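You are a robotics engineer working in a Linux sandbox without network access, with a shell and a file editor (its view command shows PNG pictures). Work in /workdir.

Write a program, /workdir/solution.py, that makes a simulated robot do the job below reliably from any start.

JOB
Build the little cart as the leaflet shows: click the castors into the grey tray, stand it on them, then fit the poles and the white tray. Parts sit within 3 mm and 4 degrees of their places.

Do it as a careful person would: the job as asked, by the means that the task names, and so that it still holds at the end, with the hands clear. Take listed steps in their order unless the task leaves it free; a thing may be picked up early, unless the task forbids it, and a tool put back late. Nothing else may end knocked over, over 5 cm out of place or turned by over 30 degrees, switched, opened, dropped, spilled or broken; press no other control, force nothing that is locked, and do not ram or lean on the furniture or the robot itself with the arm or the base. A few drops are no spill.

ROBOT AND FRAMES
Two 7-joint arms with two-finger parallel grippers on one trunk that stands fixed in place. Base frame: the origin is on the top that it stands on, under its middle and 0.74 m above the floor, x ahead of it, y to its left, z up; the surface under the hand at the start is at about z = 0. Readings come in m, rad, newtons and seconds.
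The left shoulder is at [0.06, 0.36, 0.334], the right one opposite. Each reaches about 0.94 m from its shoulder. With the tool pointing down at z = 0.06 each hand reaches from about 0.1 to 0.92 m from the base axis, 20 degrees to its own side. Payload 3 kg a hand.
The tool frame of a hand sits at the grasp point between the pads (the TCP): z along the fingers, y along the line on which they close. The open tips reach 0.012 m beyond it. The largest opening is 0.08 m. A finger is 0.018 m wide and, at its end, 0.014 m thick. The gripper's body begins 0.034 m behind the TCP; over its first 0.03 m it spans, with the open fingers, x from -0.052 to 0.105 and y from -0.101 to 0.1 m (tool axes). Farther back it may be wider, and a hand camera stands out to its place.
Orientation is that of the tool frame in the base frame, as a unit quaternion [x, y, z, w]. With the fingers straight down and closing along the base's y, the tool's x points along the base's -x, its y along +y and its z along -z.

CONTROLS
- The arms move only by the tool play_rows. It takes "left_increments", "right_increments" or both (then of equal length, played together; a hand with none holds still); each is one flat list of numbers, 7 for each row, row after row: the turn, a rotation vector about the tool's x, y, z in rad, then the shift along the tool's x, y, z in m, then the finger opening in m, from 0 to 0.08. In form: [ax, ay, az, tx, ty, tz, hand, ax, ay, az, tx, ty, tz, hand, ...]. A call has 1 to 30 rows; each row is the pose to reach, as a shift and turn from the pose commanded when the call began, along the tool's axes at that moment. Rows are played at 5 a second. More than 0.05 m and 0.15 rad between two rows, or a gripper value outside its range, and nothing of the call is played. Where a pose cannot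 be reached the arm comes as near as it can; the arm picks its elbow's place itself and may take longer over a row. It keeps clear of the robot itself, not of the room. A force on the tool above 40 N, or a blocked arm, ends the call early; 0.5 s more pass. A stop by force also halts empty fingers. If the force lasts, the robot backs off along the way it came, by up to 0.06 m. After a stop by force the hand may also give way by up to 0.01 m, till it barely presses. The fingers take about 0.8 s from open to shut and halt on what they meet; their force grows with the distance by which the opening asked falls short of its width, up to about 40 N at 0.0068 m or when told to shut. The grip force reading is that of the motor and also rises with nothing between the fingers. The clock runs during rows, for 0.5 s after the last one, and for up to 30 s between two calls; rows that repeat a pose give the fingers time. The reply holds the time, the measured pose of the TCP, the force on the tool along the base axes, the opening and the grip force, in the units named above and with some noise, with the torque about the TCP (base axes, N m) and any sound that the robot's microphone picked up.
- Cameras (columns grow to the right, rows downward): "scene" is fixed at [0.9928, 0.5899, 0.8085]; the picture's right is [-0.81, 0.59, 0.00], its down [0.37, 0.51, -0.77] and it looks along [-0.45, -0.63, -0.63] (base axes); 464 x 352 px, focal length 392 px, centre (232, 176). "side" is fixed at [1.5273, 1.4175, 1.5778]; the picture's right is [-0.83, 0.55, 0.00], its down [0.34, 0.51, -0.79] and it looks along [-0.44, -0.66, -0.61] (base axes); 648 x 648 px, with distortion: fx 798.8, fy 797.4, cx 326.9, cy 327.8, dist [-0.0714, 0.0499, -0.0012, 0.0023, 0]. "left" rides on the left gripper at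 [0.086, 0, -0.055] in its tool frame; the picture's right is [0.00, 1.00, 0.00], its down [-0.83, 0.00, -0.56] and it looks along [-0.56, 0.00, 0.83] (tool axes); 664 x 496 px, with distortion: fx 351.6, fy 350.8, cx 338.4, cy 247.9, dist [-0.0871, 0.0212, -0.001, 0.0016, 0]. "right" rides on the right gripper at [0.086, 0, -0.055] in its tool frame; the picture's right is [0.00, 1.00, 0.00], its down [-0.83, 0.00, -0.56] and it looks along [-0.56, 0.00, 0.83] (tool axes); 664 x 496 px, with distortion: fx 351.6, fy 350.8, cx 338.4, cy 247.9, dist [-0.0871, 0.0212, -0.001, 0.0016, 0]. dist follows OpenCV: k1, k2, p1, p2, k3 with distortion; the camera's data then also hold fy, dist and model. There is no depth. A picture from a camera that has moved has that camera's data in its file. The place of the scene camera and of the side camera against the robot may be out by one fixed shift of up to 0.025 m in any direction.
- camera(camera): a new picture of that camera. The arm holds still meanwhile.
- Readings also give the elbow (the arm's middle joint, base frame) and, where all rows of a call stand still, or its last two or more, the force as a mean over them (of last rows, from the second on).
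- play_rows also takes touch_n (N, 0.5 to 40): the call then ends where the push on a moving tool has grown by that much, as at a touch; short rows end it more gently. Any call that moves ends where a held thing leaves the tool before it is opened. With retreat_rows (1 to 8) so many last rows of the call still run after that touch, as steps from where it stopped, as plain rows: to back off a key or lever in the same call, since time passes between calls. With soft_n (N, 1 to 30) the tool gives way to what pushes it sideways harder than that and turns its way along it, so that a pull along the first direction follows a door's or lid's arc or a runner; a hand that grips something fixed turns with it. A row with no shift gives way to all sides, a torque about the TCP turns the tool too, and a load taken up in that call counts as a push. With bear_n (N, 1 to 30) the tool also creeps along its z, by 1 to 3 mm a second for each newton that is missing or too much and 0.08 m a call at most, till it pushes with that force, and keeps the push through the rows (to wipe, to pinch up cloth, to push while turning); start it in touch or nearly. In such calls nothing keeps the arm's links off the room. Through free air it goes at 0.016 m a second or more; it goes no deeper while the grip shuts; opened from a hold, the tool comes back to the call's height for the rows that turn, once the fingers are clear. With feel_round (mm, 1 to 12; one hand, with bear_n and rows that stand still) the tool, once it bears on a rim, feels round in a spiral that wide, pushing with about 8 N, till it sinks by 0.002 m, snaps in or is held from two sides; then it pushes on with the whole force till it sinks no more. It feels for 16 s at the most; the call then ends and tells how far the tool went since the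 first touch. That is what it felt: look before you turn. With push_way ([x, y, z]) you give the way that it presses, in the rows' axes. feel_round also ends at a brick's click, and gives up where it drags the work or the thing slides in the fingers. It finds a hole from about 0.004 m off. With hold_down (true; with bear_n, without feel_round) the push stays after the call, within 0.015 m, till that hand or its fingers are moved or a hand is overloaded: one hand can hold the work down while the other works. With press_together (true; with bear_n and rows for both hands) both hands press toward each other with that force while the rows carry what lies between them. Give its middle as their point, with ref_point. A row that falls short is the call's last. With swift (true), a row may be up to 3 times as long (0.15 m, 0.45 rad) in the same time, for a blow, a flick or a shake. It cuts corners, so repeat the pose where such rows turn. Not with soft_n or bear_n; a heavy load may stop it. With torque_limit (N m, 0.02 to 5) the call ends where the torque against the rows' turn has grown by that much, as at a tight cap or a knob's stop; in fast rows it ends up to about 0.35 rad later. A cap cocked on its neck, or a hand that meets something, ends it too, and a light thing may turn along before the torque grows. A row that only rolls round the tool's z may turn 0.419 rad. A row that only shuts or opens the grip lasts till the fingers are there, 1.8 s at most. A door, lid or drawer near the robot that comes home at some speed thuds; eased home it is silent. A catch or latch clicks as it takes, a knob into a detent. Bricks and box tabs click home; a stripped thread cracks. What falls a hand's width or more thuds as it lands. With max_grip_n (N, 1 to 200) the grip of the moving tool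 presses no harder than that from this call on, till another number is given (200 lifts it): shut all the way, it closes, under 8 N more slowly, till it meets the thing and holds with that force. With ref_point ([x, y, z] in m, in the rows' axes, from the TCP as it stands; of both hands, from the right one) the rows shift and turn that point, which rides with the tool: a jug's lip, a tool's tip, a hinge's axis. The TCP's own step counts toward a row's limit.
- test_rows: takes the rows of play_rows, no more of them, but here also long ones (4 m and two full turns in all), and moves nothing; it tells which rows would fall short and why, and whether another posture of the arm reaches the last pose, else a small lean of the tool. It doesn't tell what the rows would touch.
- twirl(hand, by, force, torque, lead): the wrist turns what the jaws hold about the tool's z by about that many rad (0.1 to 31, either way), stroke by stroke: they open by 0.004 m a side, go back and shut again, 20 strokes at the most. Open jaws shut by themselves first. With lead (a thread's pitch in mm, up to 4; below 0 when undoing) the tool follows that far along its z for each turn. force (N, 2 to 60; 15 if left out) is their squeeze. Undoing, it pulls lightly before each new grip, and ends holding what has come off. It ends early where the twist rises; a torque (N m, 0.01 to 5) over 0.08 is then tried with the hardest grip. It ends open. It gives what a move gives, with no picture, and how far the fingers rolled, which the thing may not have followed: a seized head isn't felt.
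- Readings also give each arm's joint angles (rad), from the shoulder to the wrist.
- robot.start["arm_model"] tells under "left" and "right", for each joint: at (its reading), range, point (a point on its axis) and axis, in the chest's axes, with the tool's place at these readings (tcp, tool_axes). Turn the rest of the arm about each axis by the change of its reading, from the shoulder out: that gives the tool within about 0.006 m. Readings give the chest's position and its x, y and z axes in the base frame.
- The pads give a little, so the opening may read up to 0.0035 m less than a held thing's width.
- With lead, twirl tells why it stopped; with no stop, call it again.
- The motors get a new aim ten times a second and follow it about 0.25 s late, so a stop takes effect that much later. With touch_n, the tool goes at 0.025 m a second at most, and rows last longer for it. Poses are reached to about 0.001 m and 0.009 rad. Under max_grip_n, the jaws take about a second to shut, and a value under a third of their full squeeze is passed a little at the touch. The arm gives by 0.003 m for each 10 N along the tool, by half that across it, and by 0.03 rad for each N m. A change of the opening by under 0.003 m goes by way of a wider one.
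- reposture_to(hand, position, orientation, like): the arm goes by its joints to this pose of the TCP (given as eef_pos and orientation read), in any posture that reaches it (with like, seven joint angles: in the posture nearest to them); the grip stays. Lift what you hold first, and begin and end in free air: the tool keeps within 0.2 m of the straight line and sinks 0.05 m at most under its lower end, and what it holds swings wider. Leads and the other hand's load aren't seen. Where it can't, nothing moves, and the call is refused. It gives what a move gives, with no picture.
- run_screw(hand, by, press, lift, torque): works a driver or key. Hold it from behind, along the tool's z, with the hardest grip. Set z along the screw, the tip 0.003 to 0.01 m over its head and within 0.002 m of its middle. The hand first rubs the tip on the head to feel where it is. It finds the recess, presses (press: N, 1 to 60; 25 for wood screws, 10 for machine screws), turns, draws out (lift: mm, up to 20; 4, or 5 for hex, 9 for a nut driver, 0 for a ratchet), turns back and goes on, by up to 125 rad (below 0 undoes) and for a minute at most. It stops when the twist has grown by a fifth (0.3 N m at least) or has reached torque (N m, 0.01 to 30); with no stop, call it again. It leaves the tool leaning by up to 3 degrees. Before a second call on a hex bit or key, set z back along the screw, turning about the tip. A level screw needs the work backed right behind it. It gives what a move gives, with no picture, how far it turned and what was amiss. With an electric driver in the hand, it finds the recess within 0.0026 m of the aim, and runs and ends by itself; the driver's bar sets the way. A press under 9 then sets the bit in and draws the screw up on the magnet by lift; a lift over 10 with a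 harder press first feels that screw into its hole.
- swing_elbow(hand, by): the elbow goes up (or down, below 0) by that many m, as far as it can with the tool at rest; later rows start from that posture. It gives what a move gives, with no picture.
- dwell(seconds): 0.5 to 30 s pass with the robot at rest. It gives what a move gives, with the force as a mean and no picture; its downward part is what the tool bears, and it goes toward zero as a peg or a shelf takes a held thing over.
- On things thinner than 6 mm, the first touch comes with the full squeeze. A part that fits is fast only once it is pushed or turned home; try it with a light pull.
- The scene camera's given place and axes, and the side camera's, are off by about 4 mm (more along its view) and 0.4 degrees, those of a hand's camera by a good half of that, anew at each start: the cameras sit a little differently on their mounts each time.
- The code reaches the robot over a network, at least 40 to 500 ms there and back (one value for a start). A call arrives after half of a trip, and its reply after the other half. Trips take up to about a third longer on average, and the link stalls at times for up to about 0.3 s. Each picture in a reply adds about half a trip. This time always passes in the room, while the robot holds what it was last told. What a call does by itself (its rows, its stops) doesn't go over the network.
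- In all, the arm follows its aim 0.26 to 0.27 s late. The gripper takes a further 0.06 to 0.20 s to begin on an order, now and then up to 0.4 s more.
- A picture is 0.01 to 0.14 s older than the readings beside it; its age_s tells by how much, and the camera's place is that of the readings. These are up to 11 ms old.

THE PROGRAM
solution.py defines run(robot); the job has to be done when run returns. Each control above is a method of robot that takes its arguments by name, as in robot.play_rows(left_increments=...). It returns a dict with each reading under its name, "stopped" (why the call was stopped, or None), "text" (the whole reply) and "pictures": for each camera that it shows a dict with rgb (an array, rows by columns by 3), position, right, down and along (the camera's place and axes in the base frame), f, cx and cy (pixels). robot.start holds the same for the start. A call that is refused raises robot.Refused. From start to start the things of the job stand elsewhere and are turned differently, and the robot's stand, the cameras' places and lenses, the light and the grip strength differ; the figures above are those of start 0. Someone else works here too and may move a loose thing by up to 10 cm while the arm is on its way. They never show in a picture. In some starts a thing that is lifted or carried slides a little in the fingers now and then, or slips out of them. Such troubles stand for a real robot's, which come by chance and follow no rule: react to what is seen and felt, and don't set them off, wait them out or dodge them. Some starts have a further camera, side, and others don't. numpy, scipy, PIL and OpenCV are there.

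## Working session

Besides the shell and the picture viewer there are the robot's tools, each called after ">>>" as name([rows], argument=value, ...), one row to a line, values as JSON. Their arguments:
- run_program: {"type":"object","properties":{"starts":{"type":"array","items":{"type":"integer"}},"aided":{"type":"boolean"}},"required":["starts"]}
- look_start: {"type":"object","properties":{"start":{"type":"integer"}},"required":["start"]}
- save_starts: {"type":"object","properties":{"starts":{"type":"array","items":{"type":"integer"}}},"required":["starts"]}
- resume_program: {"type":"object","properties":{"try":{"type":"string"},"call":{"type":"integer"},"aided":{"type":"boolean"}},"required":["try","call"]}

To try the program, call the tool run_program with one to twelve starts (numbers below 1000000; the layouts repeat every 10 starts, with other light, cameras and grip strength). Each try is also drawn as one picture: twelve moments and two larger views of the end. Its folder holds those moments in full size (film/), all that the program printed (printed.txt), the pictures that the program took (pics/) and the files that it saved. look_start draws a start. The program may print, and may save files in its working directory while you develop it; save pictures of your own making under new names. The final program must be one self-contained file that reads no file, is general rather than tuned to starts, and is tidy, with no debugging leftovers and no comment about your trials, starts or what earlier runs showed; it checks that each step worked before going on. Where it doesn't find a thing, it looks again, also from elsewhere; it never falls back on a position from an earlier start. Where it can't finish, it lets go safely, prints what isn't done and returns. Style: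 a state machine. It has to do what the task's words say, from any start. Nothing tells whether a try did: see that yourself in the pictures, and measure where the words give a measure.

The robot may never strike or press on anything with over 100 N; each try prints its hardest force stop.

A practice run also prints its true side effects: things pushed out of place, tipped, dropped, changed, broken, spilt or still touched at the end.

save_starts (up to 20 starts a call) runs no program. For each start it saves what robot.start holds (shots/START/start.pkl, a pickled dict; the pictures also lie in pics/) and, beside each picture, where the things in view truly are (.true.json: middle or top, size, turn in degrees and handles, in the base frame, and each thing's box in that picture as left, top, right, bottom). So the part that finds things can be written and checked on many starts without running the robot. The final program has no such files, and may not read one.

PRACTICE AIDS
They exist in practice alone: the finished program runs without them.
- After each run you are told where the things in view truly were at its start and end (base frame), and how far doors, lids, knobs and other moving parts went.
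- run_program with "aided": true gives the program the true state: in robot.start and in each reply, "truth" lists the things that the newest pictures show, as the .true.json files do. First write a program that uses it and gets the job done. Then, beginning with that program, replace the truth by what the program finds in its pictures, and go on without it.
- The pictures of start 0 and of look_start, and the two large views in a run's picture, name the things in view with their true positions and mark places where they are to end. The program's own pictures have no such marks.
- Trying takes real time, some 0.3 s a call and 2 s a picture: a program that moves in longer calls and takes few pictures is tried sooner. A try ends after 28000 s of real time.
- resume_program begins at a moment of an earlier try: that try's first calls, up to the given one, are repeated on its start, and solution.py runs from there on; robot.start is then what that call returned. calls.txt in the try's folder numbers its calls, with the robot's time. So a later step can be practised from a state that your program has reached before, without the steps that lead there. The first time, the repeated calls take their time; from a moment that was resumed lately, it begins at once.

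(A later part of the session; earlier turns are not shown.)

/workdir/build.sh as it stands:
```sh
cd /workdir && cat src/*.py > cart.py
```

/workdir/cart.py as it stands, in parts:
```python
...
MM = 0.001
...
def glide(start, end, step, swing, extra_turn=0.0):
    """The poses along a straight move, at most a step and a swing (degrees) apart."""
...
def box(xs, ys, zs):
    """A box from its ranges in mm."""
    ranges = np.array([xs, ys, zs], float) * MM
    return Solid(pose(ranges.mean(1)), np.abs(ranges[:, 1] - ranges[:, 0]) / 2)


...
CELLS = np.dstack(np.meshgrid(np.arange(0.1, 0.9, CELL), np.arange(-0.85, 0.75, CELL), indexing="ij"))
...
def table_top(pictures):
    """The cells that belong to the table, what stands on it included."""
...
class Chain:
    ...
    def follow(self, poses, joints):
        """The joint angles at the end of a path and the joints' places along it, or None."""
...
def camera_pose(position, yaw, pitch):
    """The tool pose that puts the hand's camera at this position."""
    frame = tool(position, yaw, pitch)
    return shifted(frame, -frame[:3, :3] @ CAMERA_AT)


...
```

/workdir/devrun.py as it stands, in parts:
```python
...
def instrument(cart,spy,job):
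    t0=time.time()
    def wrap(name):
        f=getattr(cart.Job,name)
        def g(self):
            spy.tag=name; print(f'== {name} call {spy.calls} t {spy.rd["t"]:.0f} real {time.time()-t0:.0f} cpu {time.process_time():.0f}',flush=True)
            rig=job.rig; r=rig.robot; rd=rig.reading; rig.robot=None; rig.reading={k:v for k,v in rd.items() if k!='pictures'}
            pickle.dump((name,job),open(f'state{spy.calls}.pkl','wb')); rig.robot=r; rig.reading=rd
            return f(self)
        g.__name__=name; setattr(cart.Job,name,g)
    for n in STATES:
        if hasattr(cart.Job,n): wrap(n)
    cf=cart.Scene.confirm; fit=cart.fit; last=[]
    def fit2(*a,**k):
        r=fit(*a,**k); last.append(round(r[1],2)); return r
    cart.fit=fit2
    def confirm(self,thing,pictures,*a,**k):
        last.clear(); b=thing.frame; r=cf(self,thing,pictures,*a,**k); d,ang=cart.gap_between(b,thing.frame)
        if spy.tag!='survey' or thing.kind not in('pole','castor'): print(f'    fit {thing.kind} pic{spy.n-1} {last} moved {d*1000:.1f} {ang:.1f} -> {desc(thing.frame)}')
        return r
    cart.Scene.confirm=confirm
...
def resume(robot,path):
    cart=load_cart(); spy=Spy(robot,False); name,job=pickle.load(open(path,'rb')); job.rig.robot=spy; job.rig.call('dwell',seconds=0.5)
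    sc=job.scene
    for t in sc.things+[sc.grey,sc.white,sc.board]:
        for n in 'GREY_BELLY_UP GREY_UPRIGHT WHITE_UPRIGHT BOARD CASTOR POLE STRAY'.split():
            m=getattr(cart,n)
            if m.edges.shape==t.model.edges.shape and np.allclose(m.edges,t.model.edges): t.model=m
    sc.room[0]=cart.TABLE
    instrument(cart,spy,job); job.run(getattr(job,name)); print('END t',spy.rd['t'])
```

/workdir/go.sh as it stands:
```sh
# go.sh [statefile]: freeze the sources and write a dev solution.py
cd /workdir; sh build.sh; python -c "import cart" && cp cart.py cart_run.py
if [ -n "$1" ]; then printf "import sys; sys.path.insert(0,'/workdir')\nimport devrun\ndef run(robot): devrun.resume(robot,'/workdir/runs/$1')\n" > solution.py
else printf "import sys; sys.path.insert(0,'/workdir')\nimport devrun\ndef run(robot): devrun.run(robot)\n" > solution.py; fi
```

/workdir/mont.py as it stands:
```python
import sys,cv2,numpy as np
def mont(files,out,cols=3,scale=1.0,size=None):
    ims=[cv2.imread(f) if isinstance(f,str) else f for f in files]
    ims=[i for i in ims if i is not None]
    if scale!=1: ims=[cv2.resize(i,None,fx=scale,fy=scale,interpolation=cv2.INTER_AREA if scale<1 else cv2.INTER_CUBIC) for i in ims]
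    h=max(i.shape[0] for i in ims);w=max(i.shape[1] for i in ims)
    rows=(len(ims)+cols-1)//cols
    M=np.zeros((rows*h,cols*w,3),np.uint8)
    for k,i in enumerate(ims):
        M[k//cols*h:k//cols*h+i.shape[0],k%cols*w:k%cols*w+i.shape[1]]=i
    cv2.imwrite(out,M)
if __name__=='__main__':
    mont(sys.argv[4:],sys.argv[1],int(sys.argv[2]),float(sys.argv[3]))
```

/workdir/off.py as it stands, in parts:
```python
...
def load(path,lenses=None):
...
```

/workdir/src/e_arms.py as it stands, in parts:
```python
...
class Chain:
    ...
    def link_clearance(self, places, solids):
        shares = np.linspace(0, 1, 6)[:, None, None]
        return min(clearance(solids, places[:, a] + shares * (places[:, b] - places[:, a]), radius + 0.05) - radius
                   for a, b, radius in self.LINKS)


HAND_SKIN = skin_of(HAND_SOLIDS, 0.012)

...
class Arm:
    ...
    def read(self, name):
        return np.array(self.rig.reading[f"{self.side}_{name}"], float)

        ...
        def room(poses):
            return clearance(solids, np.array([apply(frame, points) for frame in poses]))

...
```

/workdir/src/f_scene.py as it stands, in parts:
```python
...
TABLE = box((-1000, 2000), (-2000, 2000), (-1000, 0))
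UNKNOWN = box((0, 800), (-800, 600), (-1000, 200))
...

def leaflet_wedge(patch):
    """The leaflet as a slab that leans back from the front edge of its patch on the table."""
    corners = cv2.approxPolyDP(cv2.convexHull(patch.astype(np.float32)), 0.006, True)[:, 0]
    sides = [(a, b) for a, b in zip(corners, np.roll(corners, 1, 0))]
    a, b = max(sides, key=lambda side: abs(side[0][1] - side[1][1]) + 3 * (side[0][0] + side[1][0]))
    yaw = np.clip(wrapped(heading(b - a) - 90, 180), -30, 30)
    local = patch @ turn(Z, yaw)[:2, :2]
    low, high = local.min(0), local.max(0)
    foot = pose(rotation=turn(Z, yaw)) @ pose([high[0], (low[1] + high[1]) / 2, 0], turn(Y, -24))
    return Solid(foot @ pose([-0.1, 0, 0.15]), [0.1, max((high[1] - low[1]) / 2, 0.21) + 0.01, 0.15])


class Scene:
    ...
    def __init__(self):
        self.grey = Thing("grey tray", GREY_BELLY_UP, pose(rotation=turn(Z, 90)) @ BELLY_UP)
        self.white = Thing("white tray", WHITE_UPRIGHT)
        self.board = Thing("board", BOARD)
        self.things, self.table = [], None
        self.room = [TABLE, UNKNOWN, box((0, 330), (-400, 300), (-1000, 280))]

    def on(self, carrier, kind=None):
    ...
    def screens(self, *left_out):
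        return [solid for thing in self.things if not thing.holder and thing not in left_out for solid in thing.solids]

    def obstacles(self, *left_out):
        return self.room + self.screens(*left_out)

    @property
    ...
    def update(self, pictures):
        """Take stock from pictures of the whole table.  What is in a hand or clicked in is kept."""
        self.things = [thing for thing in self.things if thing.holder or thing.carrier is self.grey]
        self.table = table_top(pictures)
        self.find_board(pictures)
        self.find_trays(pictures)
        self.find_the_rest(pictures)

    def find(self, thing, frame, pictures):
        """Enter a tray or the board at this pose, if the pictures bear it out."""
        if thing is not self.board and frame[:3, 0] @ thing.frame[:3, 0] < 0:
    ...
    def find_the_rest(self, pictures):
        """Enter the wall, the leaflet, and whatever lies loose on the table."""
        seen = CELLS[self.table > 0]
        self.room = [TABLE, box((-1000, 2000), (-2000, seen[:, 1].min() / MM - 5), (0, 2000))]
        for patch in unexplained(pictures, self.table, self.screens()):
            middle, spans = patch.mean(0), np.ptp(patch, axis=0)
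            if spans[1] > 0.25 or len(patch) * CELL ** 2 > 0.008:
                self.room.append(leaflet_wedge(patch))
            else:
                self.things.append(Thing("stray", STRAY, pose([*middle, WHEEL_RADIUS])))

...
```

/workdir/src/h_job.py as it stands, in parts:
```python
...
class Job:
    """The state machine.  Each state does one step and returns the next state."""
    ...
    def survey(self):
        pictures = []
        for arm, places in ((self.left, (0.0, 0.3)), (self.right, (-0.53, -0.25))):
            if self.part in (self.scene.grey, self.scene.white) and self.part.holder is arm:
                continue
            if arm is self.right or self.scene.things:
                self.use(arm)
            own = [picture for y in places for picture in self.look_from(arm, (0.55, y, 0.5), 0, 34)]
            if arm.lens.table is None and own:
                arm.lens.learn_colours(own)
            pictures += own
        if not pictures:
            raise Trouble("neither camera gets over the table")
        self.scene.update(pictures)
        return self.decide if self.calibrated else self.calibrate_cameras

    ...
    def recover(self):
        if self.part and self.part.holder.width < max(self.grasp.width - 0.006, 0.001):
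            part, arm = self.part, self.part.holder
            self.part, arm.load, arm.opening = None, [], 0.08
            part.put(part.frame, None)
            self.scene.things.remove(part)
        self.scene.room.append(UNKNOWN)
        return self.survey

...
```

```bash
cd /workdir; cat > t3.py <<'E'
from off import *
import sys
name,job=pickle.load(open('runs/018_start0/state0.pkl','rb'))
for R,ys in ((job.right,(-0.53,-0.25)),(job.left,(0,0.3))):
  for y in ys:
    for x,z,pitch in ((0.55,0.5,34),(0.53,0.47,28),(0.52,0.47,33),(0.5,0.48,30)):
      target=camera_pose((x,y,z),0,pitch)
      path=glide(R.aim,target,0.03,7); f=R.chain.follow(path,R.joints); print(y,x,z,pitch,target[:3,3],f and f[0])
print(R.chain.low,R.chain.high)
E
python t3.py; cat runs/018_start0/calls.txt
```

```text
-0.53 0.55 0.5 34 [ 0.5905 -0.53    0.4063] [-0.321   0.4175  0.0972  1.2738 -0.1808  2.0293 -0.252 ]
-0.53 0.53 0.47 28 [ 0.5801 -0.53    0.3811] [-0.342   0.2903  0.0915  1.5163 -0.1459  1.8104 -0.2481]
-0.53 0.52 0.47 33 [ 0.5622 -0.53    0.377 ] [-0.3438  0.2959  0.0949  1.5256 -0.1683  1.8805 -0.2501]
-0.53 0.5 0.48 30 [ 0.547  -0.53    0.3894] [-0.3553  0.2052  0.0897  1.6166 -0.1537  1.827  -0.263 ]
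-0.25 0.55 0.5 34 [ 0.5905 -0.25    0.4063] [-0.1107  0.3847  0.3509  1.3469  0.0133  2.0091  0.2573]
-0.25 0.53 0.47 28 [ 0.5801 -0.25    0.3811] [-0.1377  0.2536  0.3562  1.5872  0.0193  1.7932  0.2299]
-0.25 0.52 0.47 33 [ 0.5622 -0.25    0.377 ] [-0.1398  0.2596  0.3578  1.5967  0.0365  1.8635  0.2338]
-0.25 0.5 0.48 30 [ 0.547  -0.25    0.3894] [-0.1543  0.1657  0.3645  1.6824  0.0517  1.816   0.2206]
0 0.55 0.5 34 [0.5905 0.     0.4063] [ 0.24    0.9677  0.8118  0.5184 -0.2327  2.2387  0.8063]
0 0.53 0.47 28 [0.5801 0.     0.3811] [ 0.01    0.7364  0.8704  1.0736 -0.196   1.8961  0.7999]
0 0.52 0.47 33 [0.5622 0.     0.377 ] [-0.0067  0.7428  0.8837  1.0988 -0.1405  1.9352  0.8213]
0 0.5 0.48 30 [0.547  0.     0.3894] [-0.0631  0.6463  0.9121  1.2251 -0.1223  1.8629  0.8211]
0.3 0.55 0.5 34 [0.5905 0.3    0.4063] [-0.5255  0.44    0.7964  1.3869 -0.1495  2.0153  0.2914]
0.3 0.53 0.47 28 [0.5801 0.3    0.3811] [-0.5904  0.2948  0.79    1.6131 -0.1032  1.7995  0.2314]
0.3 0.52 0.47 33 [0.5622 0.3    0.377 ] [-0.5941  0.3043  0.7946  1.6214 -0.0887  1.8704  0.2398]
0.3 0.5 0.48 30 [0.547  0.3    0.3894] [-0.6203  0.1841  0.782   1.7083 -0.0361  1.8187  0.1892]
[-2.8023 -1.6679 -2.8023  0.1647 -2.8023 -0.516  -3.5877] [2.8023 1.6679 2.8023 2.9769 2.8023 3.0641 2.0169]
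1 3.2 s play_rows
2 3.5 s camera
3 7.0 s play_rows
4 7.3 s camera
5 11.0 s play_rows
6 12.4 s swing_elbow
```

```bash
cd /workdir; python - <<'E'
s=open('src/e_arms.py').read()
s=s.replace('''                   for a, b, radius in self.LINKS)


''','''                   for a, b, radius in self.LINKS[1:])


''')
open('src/e_arms.py','w').write(s)
s=open('src/f_scene.py').read()
s=s.replace('''        self.things, self.table = [], None
        self.room = [TABLE, UNKNOWN, box((0, 330), (-400, 300), (-1000, 280))]
''','''        self.things, self.unknown = [], [UNKNOWN]
        self.table = np.zeros(CELLS.shape[:2], np.uint8)
        self.wall = wall_at(-0.68)
        self.leaflet = leaflet_wedge(np.array([[0.33, -0.33], [0.33, 0.27], [0.3, 0.0]]))
''')
s=s.replace('''        return self.room + self.screens(*left_out)
''','''        return [TABLE, self.wall, self.leaflet] + self.unknown + self.screens(*left_out)
''')
s=s.replace('''        self.table = table_top(pictures)
''','''        self.table |= table_top(pictures)
        self.wall = wall_at(CELLS[self.table > 0][:, 1].min())
''')
s=s.replace('''        self.find_the_rest(pictures)

''','''        self.find_the_rest(pictures)
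        self.unknown = []

''',1)
s=s.replace('''        """Enter the wall, the leaflet, and whatever lies loose on the table."""
        seen = CELLS[self.table > 0]
        self.room = [TABLE, box((-1000, 2000), (-2000, seen[:, 1].min() / MM - 5), (0, 2000))]
''','''        """Enter the leaflet, and whatever lies loose on the table."""
''')
s=s.replace("self.room.append(leaflet_wedge(patch))","self.leaflet = leaflet_wedge(patch)")
s=s.replace('''def leaflet_wedge''','''def wall_at(y):
    return box((-1000, 2000), (-2000, y / MM - 5), (0, 2000))


def leaflet_wedge''')
open('src/f_scene.py','w').write(s)
s=open('src/h_job.py').read()
s=s.replace("self.scene.room.append(UNKNOWN)","self.scene.unknown = [UNKNOWN]")
s=s.replace("(self.left, (0.0, 0.3))","(self.left, (0.05, 0.32))").replace("(0.55, y, 0.5), 0, 34)","(0.52, y, 0.48), 0, 32)")
open('src/h_job.py','w').write(s)
s=open('devrun.py').read()
s=s.replace("    sc.room[0]=cart.TABLE\n","")
s=s.replace("    t0=time.time()\n","    t0=time.time(); cart.Job.MOST_SETBACKS=int(open('/workdir/setbacks').read())\n")
open('devrun.py','w').write(s)
E
echo 3 > setbacks; sh go.sh
```

```text
(no output)
```

>>> run_program(starts=[0])

```text
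start 0: the program ran to its end; ended at 485 s after 152 calls; force stops 0; side effects: tr pole2 is still touched; picture: runs/019_start0/film.png
truly, at the start (base frame, m): grey cart tray middle [0.459, -0.073, 0.021], turned 84.0 degrees; cart pole middle [0.465, -0.443, 0.099], turned 0.0 degrees; cart pole middle [0.465, -0.363, 0.099], turned 0.0 degrees; cart pole middle [0.395, -0.443, 0.099], turned 0.0 degrees; cart pole middle [0.395, -0.363, 0.099], turned 0.0 degrees; white cart tray middle [0.488, 0.26, 0.021], turned 114.0 degrees; castor middle [0.615, -0.443, 0.043], turned 90.0 degrees; castor middle [0.615, -0.363, 0.043], turned 90.0 degrees; castor middle [0.566, -0.53, 0.021], turned -118.0 degrees; castor middle [0.535, -0.363, 0.043], turned 90.0 degrees; cart parts board middle [0.51, -0.403, 0.02], turned 90.0 degrees; cart leaflet middle [0.175, -0.068, 0.133], turned 90.0 degrees
truly, at the end (base frame, m): grey cart tray middle [0.458, -0.073, 0.021], turned 84.0 degrees; cart pole middle [0.465, -0.443, 0.099], turned 0.0 degrees; cart pole middle [0.465, -0.363, 0.099], turned 0.0 degrees; cart pole middle [0.396, -0.444, 0.099], turned 0.0 degrees; cart pole middle [0.395, -0.363, 0.099], turned 0.0 degrees; white cart tray middle [0.488, 0.26, 0.021], turned 114.0 degrees; castor middle [0.357, -0.185, 0.06], turned 84.0 degrees; castor middle [0.588, -0.338, 0.041], turned 88.0 degrees; castor middle [0.545, -0.577, 0.021], turned -150.0 degrees; castor middle [0.531, -0.364, 0.042], turned 96.0 degrees; cart parts board middle [0.51, -0.403, 0.02], turned 90.0 degrees
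 [-0.5472 -0.4554 -0.7022]
== place call 122 t 363 real 450 cpu 107
    fit castor pic45 [0.69, 0.69] moved 0.7 0.3 -> [420.93 -68.02 214.33] yaw -5.77 z [ 0.6677 -0.0748 -0.7407]
  hold changed (0.0006645916539592063, 0.3443645201994345)
    fit grey tray pic45 [0.96] moved 0.4 0.1 -> [457.83 -72.7    0.18] yaw 83.68 z [ 0.0001  0.0002 -1.    ]
    fit castor pic46 [0.72] moved 0.2 0.3 -> [ 356.33 -184.96  107.45] yaw -6.20 z [ 0.002   0.0022 -1.    ]
  hold changed (0.0001951714321053792, 0.28998704415417137)
    fit grey tray pic46 [0.81] moved 0.1 0.0 -> [457.85 -72.65   0.13] yaw 83.68 z [ 0.0001  0.0001 -1.    ]
  miss [ 0.9 -0.6 16. ]
  [129] play_ r 382.3 {'touch_n': 10.0} stopped in row 10 (right hand): the force on the tool changed by as mu [0.3583, -0.1856, 0.0729] F [0.0, -0.9, 0.3] [0.09, -0.03, 0.0] g 0.0356 ['heard: snap']
  high 2.2 True [ 0.  -0.9  0.3]
== fetch_castor call 131 t 385 real 489 cpu 109
plan right castor [ 0.5576 -0.5261  0.0215] tilts 1.196650012868026 1.0000000063845529 [ 0.54   -0.57    0.0225] 2.529837122083487
    fit castor pic47 [0.87] moved 0.4 0.6 -> [ 557.9  -525.91   21.38] yaw -29.56 z [ 0.8825 -0.4659  0.0644]
    fit castor pic48 [0.78] moved 0.7 0.6 -> [ 558.28 -526.17   21.94] yaw -29.16 z [ 0.8814 -0.4692  0.0551]
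== place call 140 t 440 real 661 cpu 217
  miss [-0.1  1.   5. ]
  [144] play_ r 460.8 {'touch_n': 3.0} stopped in row 5 (right hand): the force on the tool changed by as muc [0.5396, -0.5673, 0.0249] F [-0.4, 0.4, 1.2] [-0.02, 0.02, 0.02] g 0.0358 
  high -0.5 False [-0.4  0.4  1.2]
== fetch_castor call 146 t 464 real 706 cpu 229
plan right castor [ 0.54   -0.57    0.0225] tilts 14.000000000625642 79.99672079263001 [ 0.6245 -0.3531  0.0519] 4.491043042114754
    fit castor pic49 [0.83] moved 1.7 0.3 -> [ 539.77 -568.75   21.33] yaw -62.43 z [ 0.4954 -0.8659  0.0686]
    fit castor pic50 [0.81] moved 1.4 0.5 -> [ 539.95 -568.57   22.68] yaw -62.48 z [ 0.4934 -0.8677  0.0605]
  [152] play_ r 485.1 {'touch_n': 4} stopped in row 5 (right hand): the arm was blocked (forearm on somethi [0.5447, -0.5692, 0.0638] F [0.0, -0.4, -0.7] [0.02, -0.04, -0.03] g 0.0564 ['the right forearm leant on something, up to 45 N', 'hardest press of base, trunk or arm so far: 43 N', 'stops so far: 1']
fetch_castor: the right arm stopped: stopped in row 5 (right hand): the arm was blocked (forearm on something outside); the commanded pose is now the measured one
== give_up call 152 t 485 real 738 cpu 237
gave up
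END t 485.1
```

```bash
cd /workdir; cut -c1-260 runs/019_start0/printed.txt | head -120
```

```text
== survey call 0 t 0 real 0 cpu 1
    fit board pic3 [0.74] moved 0.1 0.0 -> [ 507.88 -401.66    0.22] yaw -0.10 z [ 0.     -0.0003  1.    ]
    fit white tray pic3 [0.72] moved 0.3 0.0 -> [486.61 261.8   41.41] yaw -65.46 z [-0.0001  0.0003  1.    ]
    fit grey tray pic3 [0.68, 0.68] moved 0.2 0.0 -> [457.54 -71.8    0.35] yaw 83.93 z [ 0.0001  0.0001 -1.    ]
== calibrate_cameras call 10 t 17 real 35 cpu 17
calibrated 0.8952623605728149
calibrated 0.876309335231781
== survey call 32 t 83 real 98 cpu 20
    fit board pic17 [0.83] moved 0.5 0.0 -> [ 509.26 -402.97    0.34] yaw 0.09 z [ 0.0001 -0.0001  1.    ]
    fit white tray pic17 [0.85] moved 0.2 0.0 -> [487.18 260.94  41.41] yaw -65.45 z [ 0.0001 -0.0001  1.    ]
    fit grey tray pic17 [0.8] moved 0.0 0.0 -> [458.1  -72.52   0.08] yaw 83.77 z [ 0.      0.0005 -1.    ]
== fetch_castor call 42 t 106 real 138 cpu 33
stray [ 0.5605 -0.5258  0.0205] [ 0.5579 -0.526   0.021 ] [ 0.8808 -0.4682  0.0707] 0.8010668754577637
plan right castor [ 0.6148 -0.3629  0.0523] tilts 0.5784606493333097 0.02648615163008181 [ 0.3562 -0.1862  0.0685] 0.29084703394734734
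    fit castor pic20 [0.78] moved 2.1 0.9 -> [ 613.77 -363.06   54.1 ] yaw -0.26 z [ 0.0115 -0.0038 -0.9999]
    fit castor pic21 [0.82] moved 1.0 0.2 -> [ 614.55 -363.21   53.43] yaw -0.24 z [ 0.0083 -0.0043 -1.    ]
== place call 54 t 154 real 190 cpu 43
  [55] play_ r 156.7  stopped in row 10 (right hand): the held thing left the tool; the comm [0.5558, -0.2297, 0.2186] F [-0.8, -0.8, 0.5] [0.01, 0.03, 0.0] g 0.0 ['heard: thud']
place: the right arm stopped: stopped in row 10 (right hand): the held thing left the tool; the commanded pose is now the measured one
== recover call 55 t 157 real 194 cpu 43
== survey call 55 t 157 real 194 cpu 43
    fit board pic25 [0.82] moved 0.2 0.0 -> [ 509.34 -402.95    0.35] yaw -0.01 z [ 0.0002 -0.0001  1.    ]
    fit white tray pic25 [0.84] moved 0.2 0.0 -> [487.19 261.16  41.3 ] yaw -65.39 z [ 0.0001 -0.0001  1.    ]
    fit grey tray pic25 [0.82] moved 0.1 0.0 -> [458.11 -72.41   0.14] yaw 83.77 z [ 0.0001  0.0002 -1.    ]
== fetch_castor call 67 t 180 real 228 cpu 56
stray [ 0.5608 -0.5259  0.0205] [ 0.5579 -0.5259  0.0212] [ 0.8808 -0.4686  0.0677] 0.7617899775505066
plan right castor [ 0.6142 -0.4431  0.0527] tilts 0.15691562442717985 0.012358875338034515 [ 0.3562 -0.186   0.0686] 0.007872440882531901
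    fit castor pic28 [0.8] moved 1.7 0.9 -> [ 613.8  -443.13   54.29] yaw -0.02 z [ 0.011  -0.0009 -0.9999]
    fit castor pic29 [0.85] moved 1.0 0.8 -> [ 614.41 -443.02   53.54] yaw 0.07 z [-0.0026  0.0033 -1.    ]
== place call 79 t 226 real 271 cpu 65
    fit castor pic30 [0.32, 0.37] moved 0.0 0.0 -> [493.02 -75.91 213.62] yaw -6.00 z [-0.3742  0.0385 -0.9266]
place: the castor does not lie in the fingers as it did
== recover call 81 t 230 real 277 cpu 66
== survey call 81 t 230 real 277 cpu 66
    fit board pic34 [0.81] moved 0.2 0.0 -> [ 509.06 -403.28    0.33] yaw -0.24 z [ 0.0002 -0.0001  1.    ]
    fit white tray pic34 [0.84] moved 0.2 0.0 -> [487.28 260.85  41.37] yaw -65.46 z [0.0001 0.     1.    ]
    fit grey tray pic34 [0.81] moved 0.2 0.0 -> [458.05 -72.36   0.31] yaw 83.69 z [-0.0001  0.0001 -1.    ]
== place call 93 t 255 real 327 cpu 79
  [94] play_ r 272.6  stopped in row 16 (right hand): the held thing left the tool; the comm [0.4944, -0.0767, 0.3026] F [0.5, 0.0, 0.5] [-0.01, 0.01, -0.01] g 0.0002 ['heard: thud, thud']
place: the right arm stopped: stopped in row 16 (right hand): the held thing left the tool; the commanded pose is now the measured one
== recover call 94 t 273 real 343 cpu 80
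== survey call 94 t 273 real 343 cpu 80
    fit board pic38 [0.85] moved 0.2 0.0 -> [ 509.39 -402.91    0.41] yaw -0.12 z [ 0.0001 -0.0001  1.    ]
    fit white tray pic38 [0.84] moved 0.2 0.0 -> [487.29 260.95  41.32] yaw -65.43 z [-0.  0.  1.]
    fit grey tray pic38 [0.83] moved 0.1 0.0 -> [458.2  -72.46   0.24] yaw 83.77 z [ 0.      0.0002 -1.    ]
== fetch_castor call 106 t 297 real 380 cpu 94
stray [ 0.3158 -0.0737  0.0205] [ 0.32   -0.0708  0.0233] [-0.5472 -0.461  -0.6986] 0.792934238910675
stray [ 0.5603 -0.5259  0.0205] [ 0.5576 -0.5261  0.0215] [ 0.8829 -0.4643  0.0698] 0.7736746668815613
plan right castor [ 0.32   -0.0708  0.0233] tilts 25.68635250009859 19.999491407211465 [ 0.3563 -0.1861  0.0687] 2.5511928189645467
    fit castor pic43 [0.88] moved 0.6 0.8 -> [320.37 -70.55  22.84] yaw -140.38 z [-0.5422 -0.4541 -0.707 ]
    fit castor pic44 [0.76] moved 0.6 0.4 -> [320.37 -70.02  23.12] yaw -140.34 z [-0.5472 -0.4554 -0.7022]
== place call 122 t 363 real 450 cpu 107
    fit castor pic45 [0.69, 0.69] moved 0.7 0.3 -> [420.93 -68.02 214.33] yaw -5.77 z [ 0.6677 -0.0748 -0.7407]
  hold changed (0.0006645916539592063, 0.3443645201994345)
    fit grey tray pic45 [0.96] moved 0.4 0.1 -> [457.83 -72.7    0.18] yaw 83.68 z [ 0.0001  0.0002 -1.    ]
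    fit castor pic46 [0.72] moved 0.2 0.3 -> [ 356.33 -184.96  107.45] yaw -6.20 z [ 0.002   0.0022 -1.    ]
  hold changed (0.0001951714321053792, 0.28998704415417137)
    fit grey tray pic46 [0.81] moved 0.1 0.0 -> [457.85 -72.65   0.13] yaw 83.68 z [ 0.0001  0.0001 -1.    ]
  miss [ 0.9 -0.6 16. ]
  [129] play_ r 382.3 {'touch_n': 10.0} stopped in row 10 (right hand): the force on the tool changed by as mu [0.3583, -0.1856, 0.0729] F [0.0, -0.9, 0.3] [0.09, -0.03, 0.0] g 0.0356 ['heard: snap']
  high 2.2 True [ 0.  -0.9  0.3]
== fetch_castor call 131 t 385 real 489 cpu 109
plan right castor [ 0.5576 -0.5261  0.0215] tilts 1.196650012868026 1.0000000063845529 [ 0.54   -0.57    0.0225] 2.529837122083487
    fit castor pic47 [0.87] moved 0.4 0.6 -> [ 557.9  -525.91   21.38] yaw -29.56 z [ 0.8825 -0.4659  0.0644]
    fit castor pic48 [0.78] moved 0.7 0.6 -> [ 558.28 -526.17   21.94] yaw -29.16 z [ 0.8814 -0.4692  0.0551]
== place call 140 t 440 real 661 cpu 217
  miss [-0.1  1.   5. ]
  [144] play_ r 460.8 {'touch_n': 3.0} stopped in row 5 (right hand): the force on the tool changed by as muc [0.5396, -0.5673, 0.0249] F [-0.4, 0.4, 1.2] [-0.02, 0.02, 0.02] g 0.0358 
  high -0.5 False [-0.4  0.4  1.2]
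== fetch_castor call 146 t 464 real 706 cpu 229
plan right castor [ 0.54   -0.57    0.0225] tilts 14.000000000625642 79.99672079263001 [ 0.6245 -0.3531  0.0519] 4.491043042114754
    fit castor pic49 [0.83] moved 1.7 0.3 -> [ 539.77 -568.75   21.33] yaw -62.43 z [ 0.4954 -0.8659  0.0686]
    fit castor pic50 [0.81] moved 1.4 0.5 -> [ 539.95 -568.57   22.68] yaw -62.48 z [ 0.4934 -0.8677  0.0605]
  [152] play_ r 485.1 {'touch_n': 4} stopped in row 5 (right hand): the arm was blocked (forearm on somethi [0.5447, -0.5692, 0.0638] F [0.0, -0.4, -0.7] [0.02, -0.04, -0.03] g 0.0564 ['the right forearm leant on something, up to 45 N', 'hardest press of base,
fetch_castor: the right arm stopped: stopped in row 5 (right hand): the arm was blocked (forearm on something outside); the commanded pose is now the measured one
== give_up call 152 t 485 real 738 cpu 237
gave up
END t 485.1
```

View /workdir/runs/019_start0/film.png

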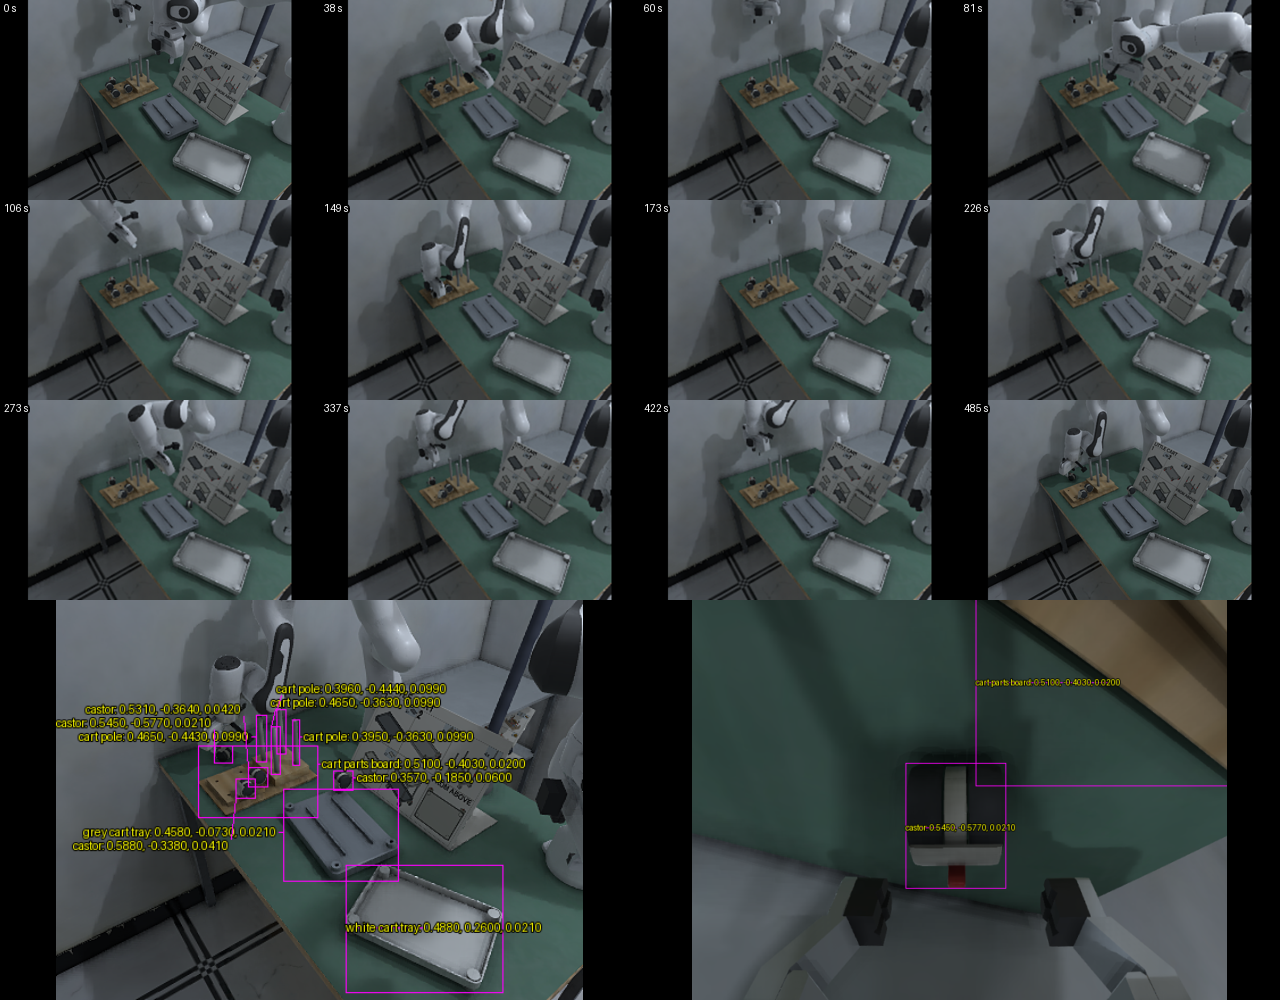

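```bash
cd /workdir; ls; wc -l src/*.py
```

```text
__pycache__
build.sh
cart.py
cart_run.py
dev.py
devrig.py
devrun.py
exp_full.py
go.sh
heat.py
last.sh
lst.py
mont.py
off.py
pics
runs
setbacks
shots
solution.py
src
start0
t1.py
t2.py
t3.py
t4.py
t5.py
v
  218 src/a_geometry.py
  195 src/b_models.py
  217 src/c_pictures.py
  131 src/d_search.py
  230 src/e_arms.py
  179 src/f_scene.py
  136 src/g_planning.py
  389 src/h_job.py
 1695 total
```

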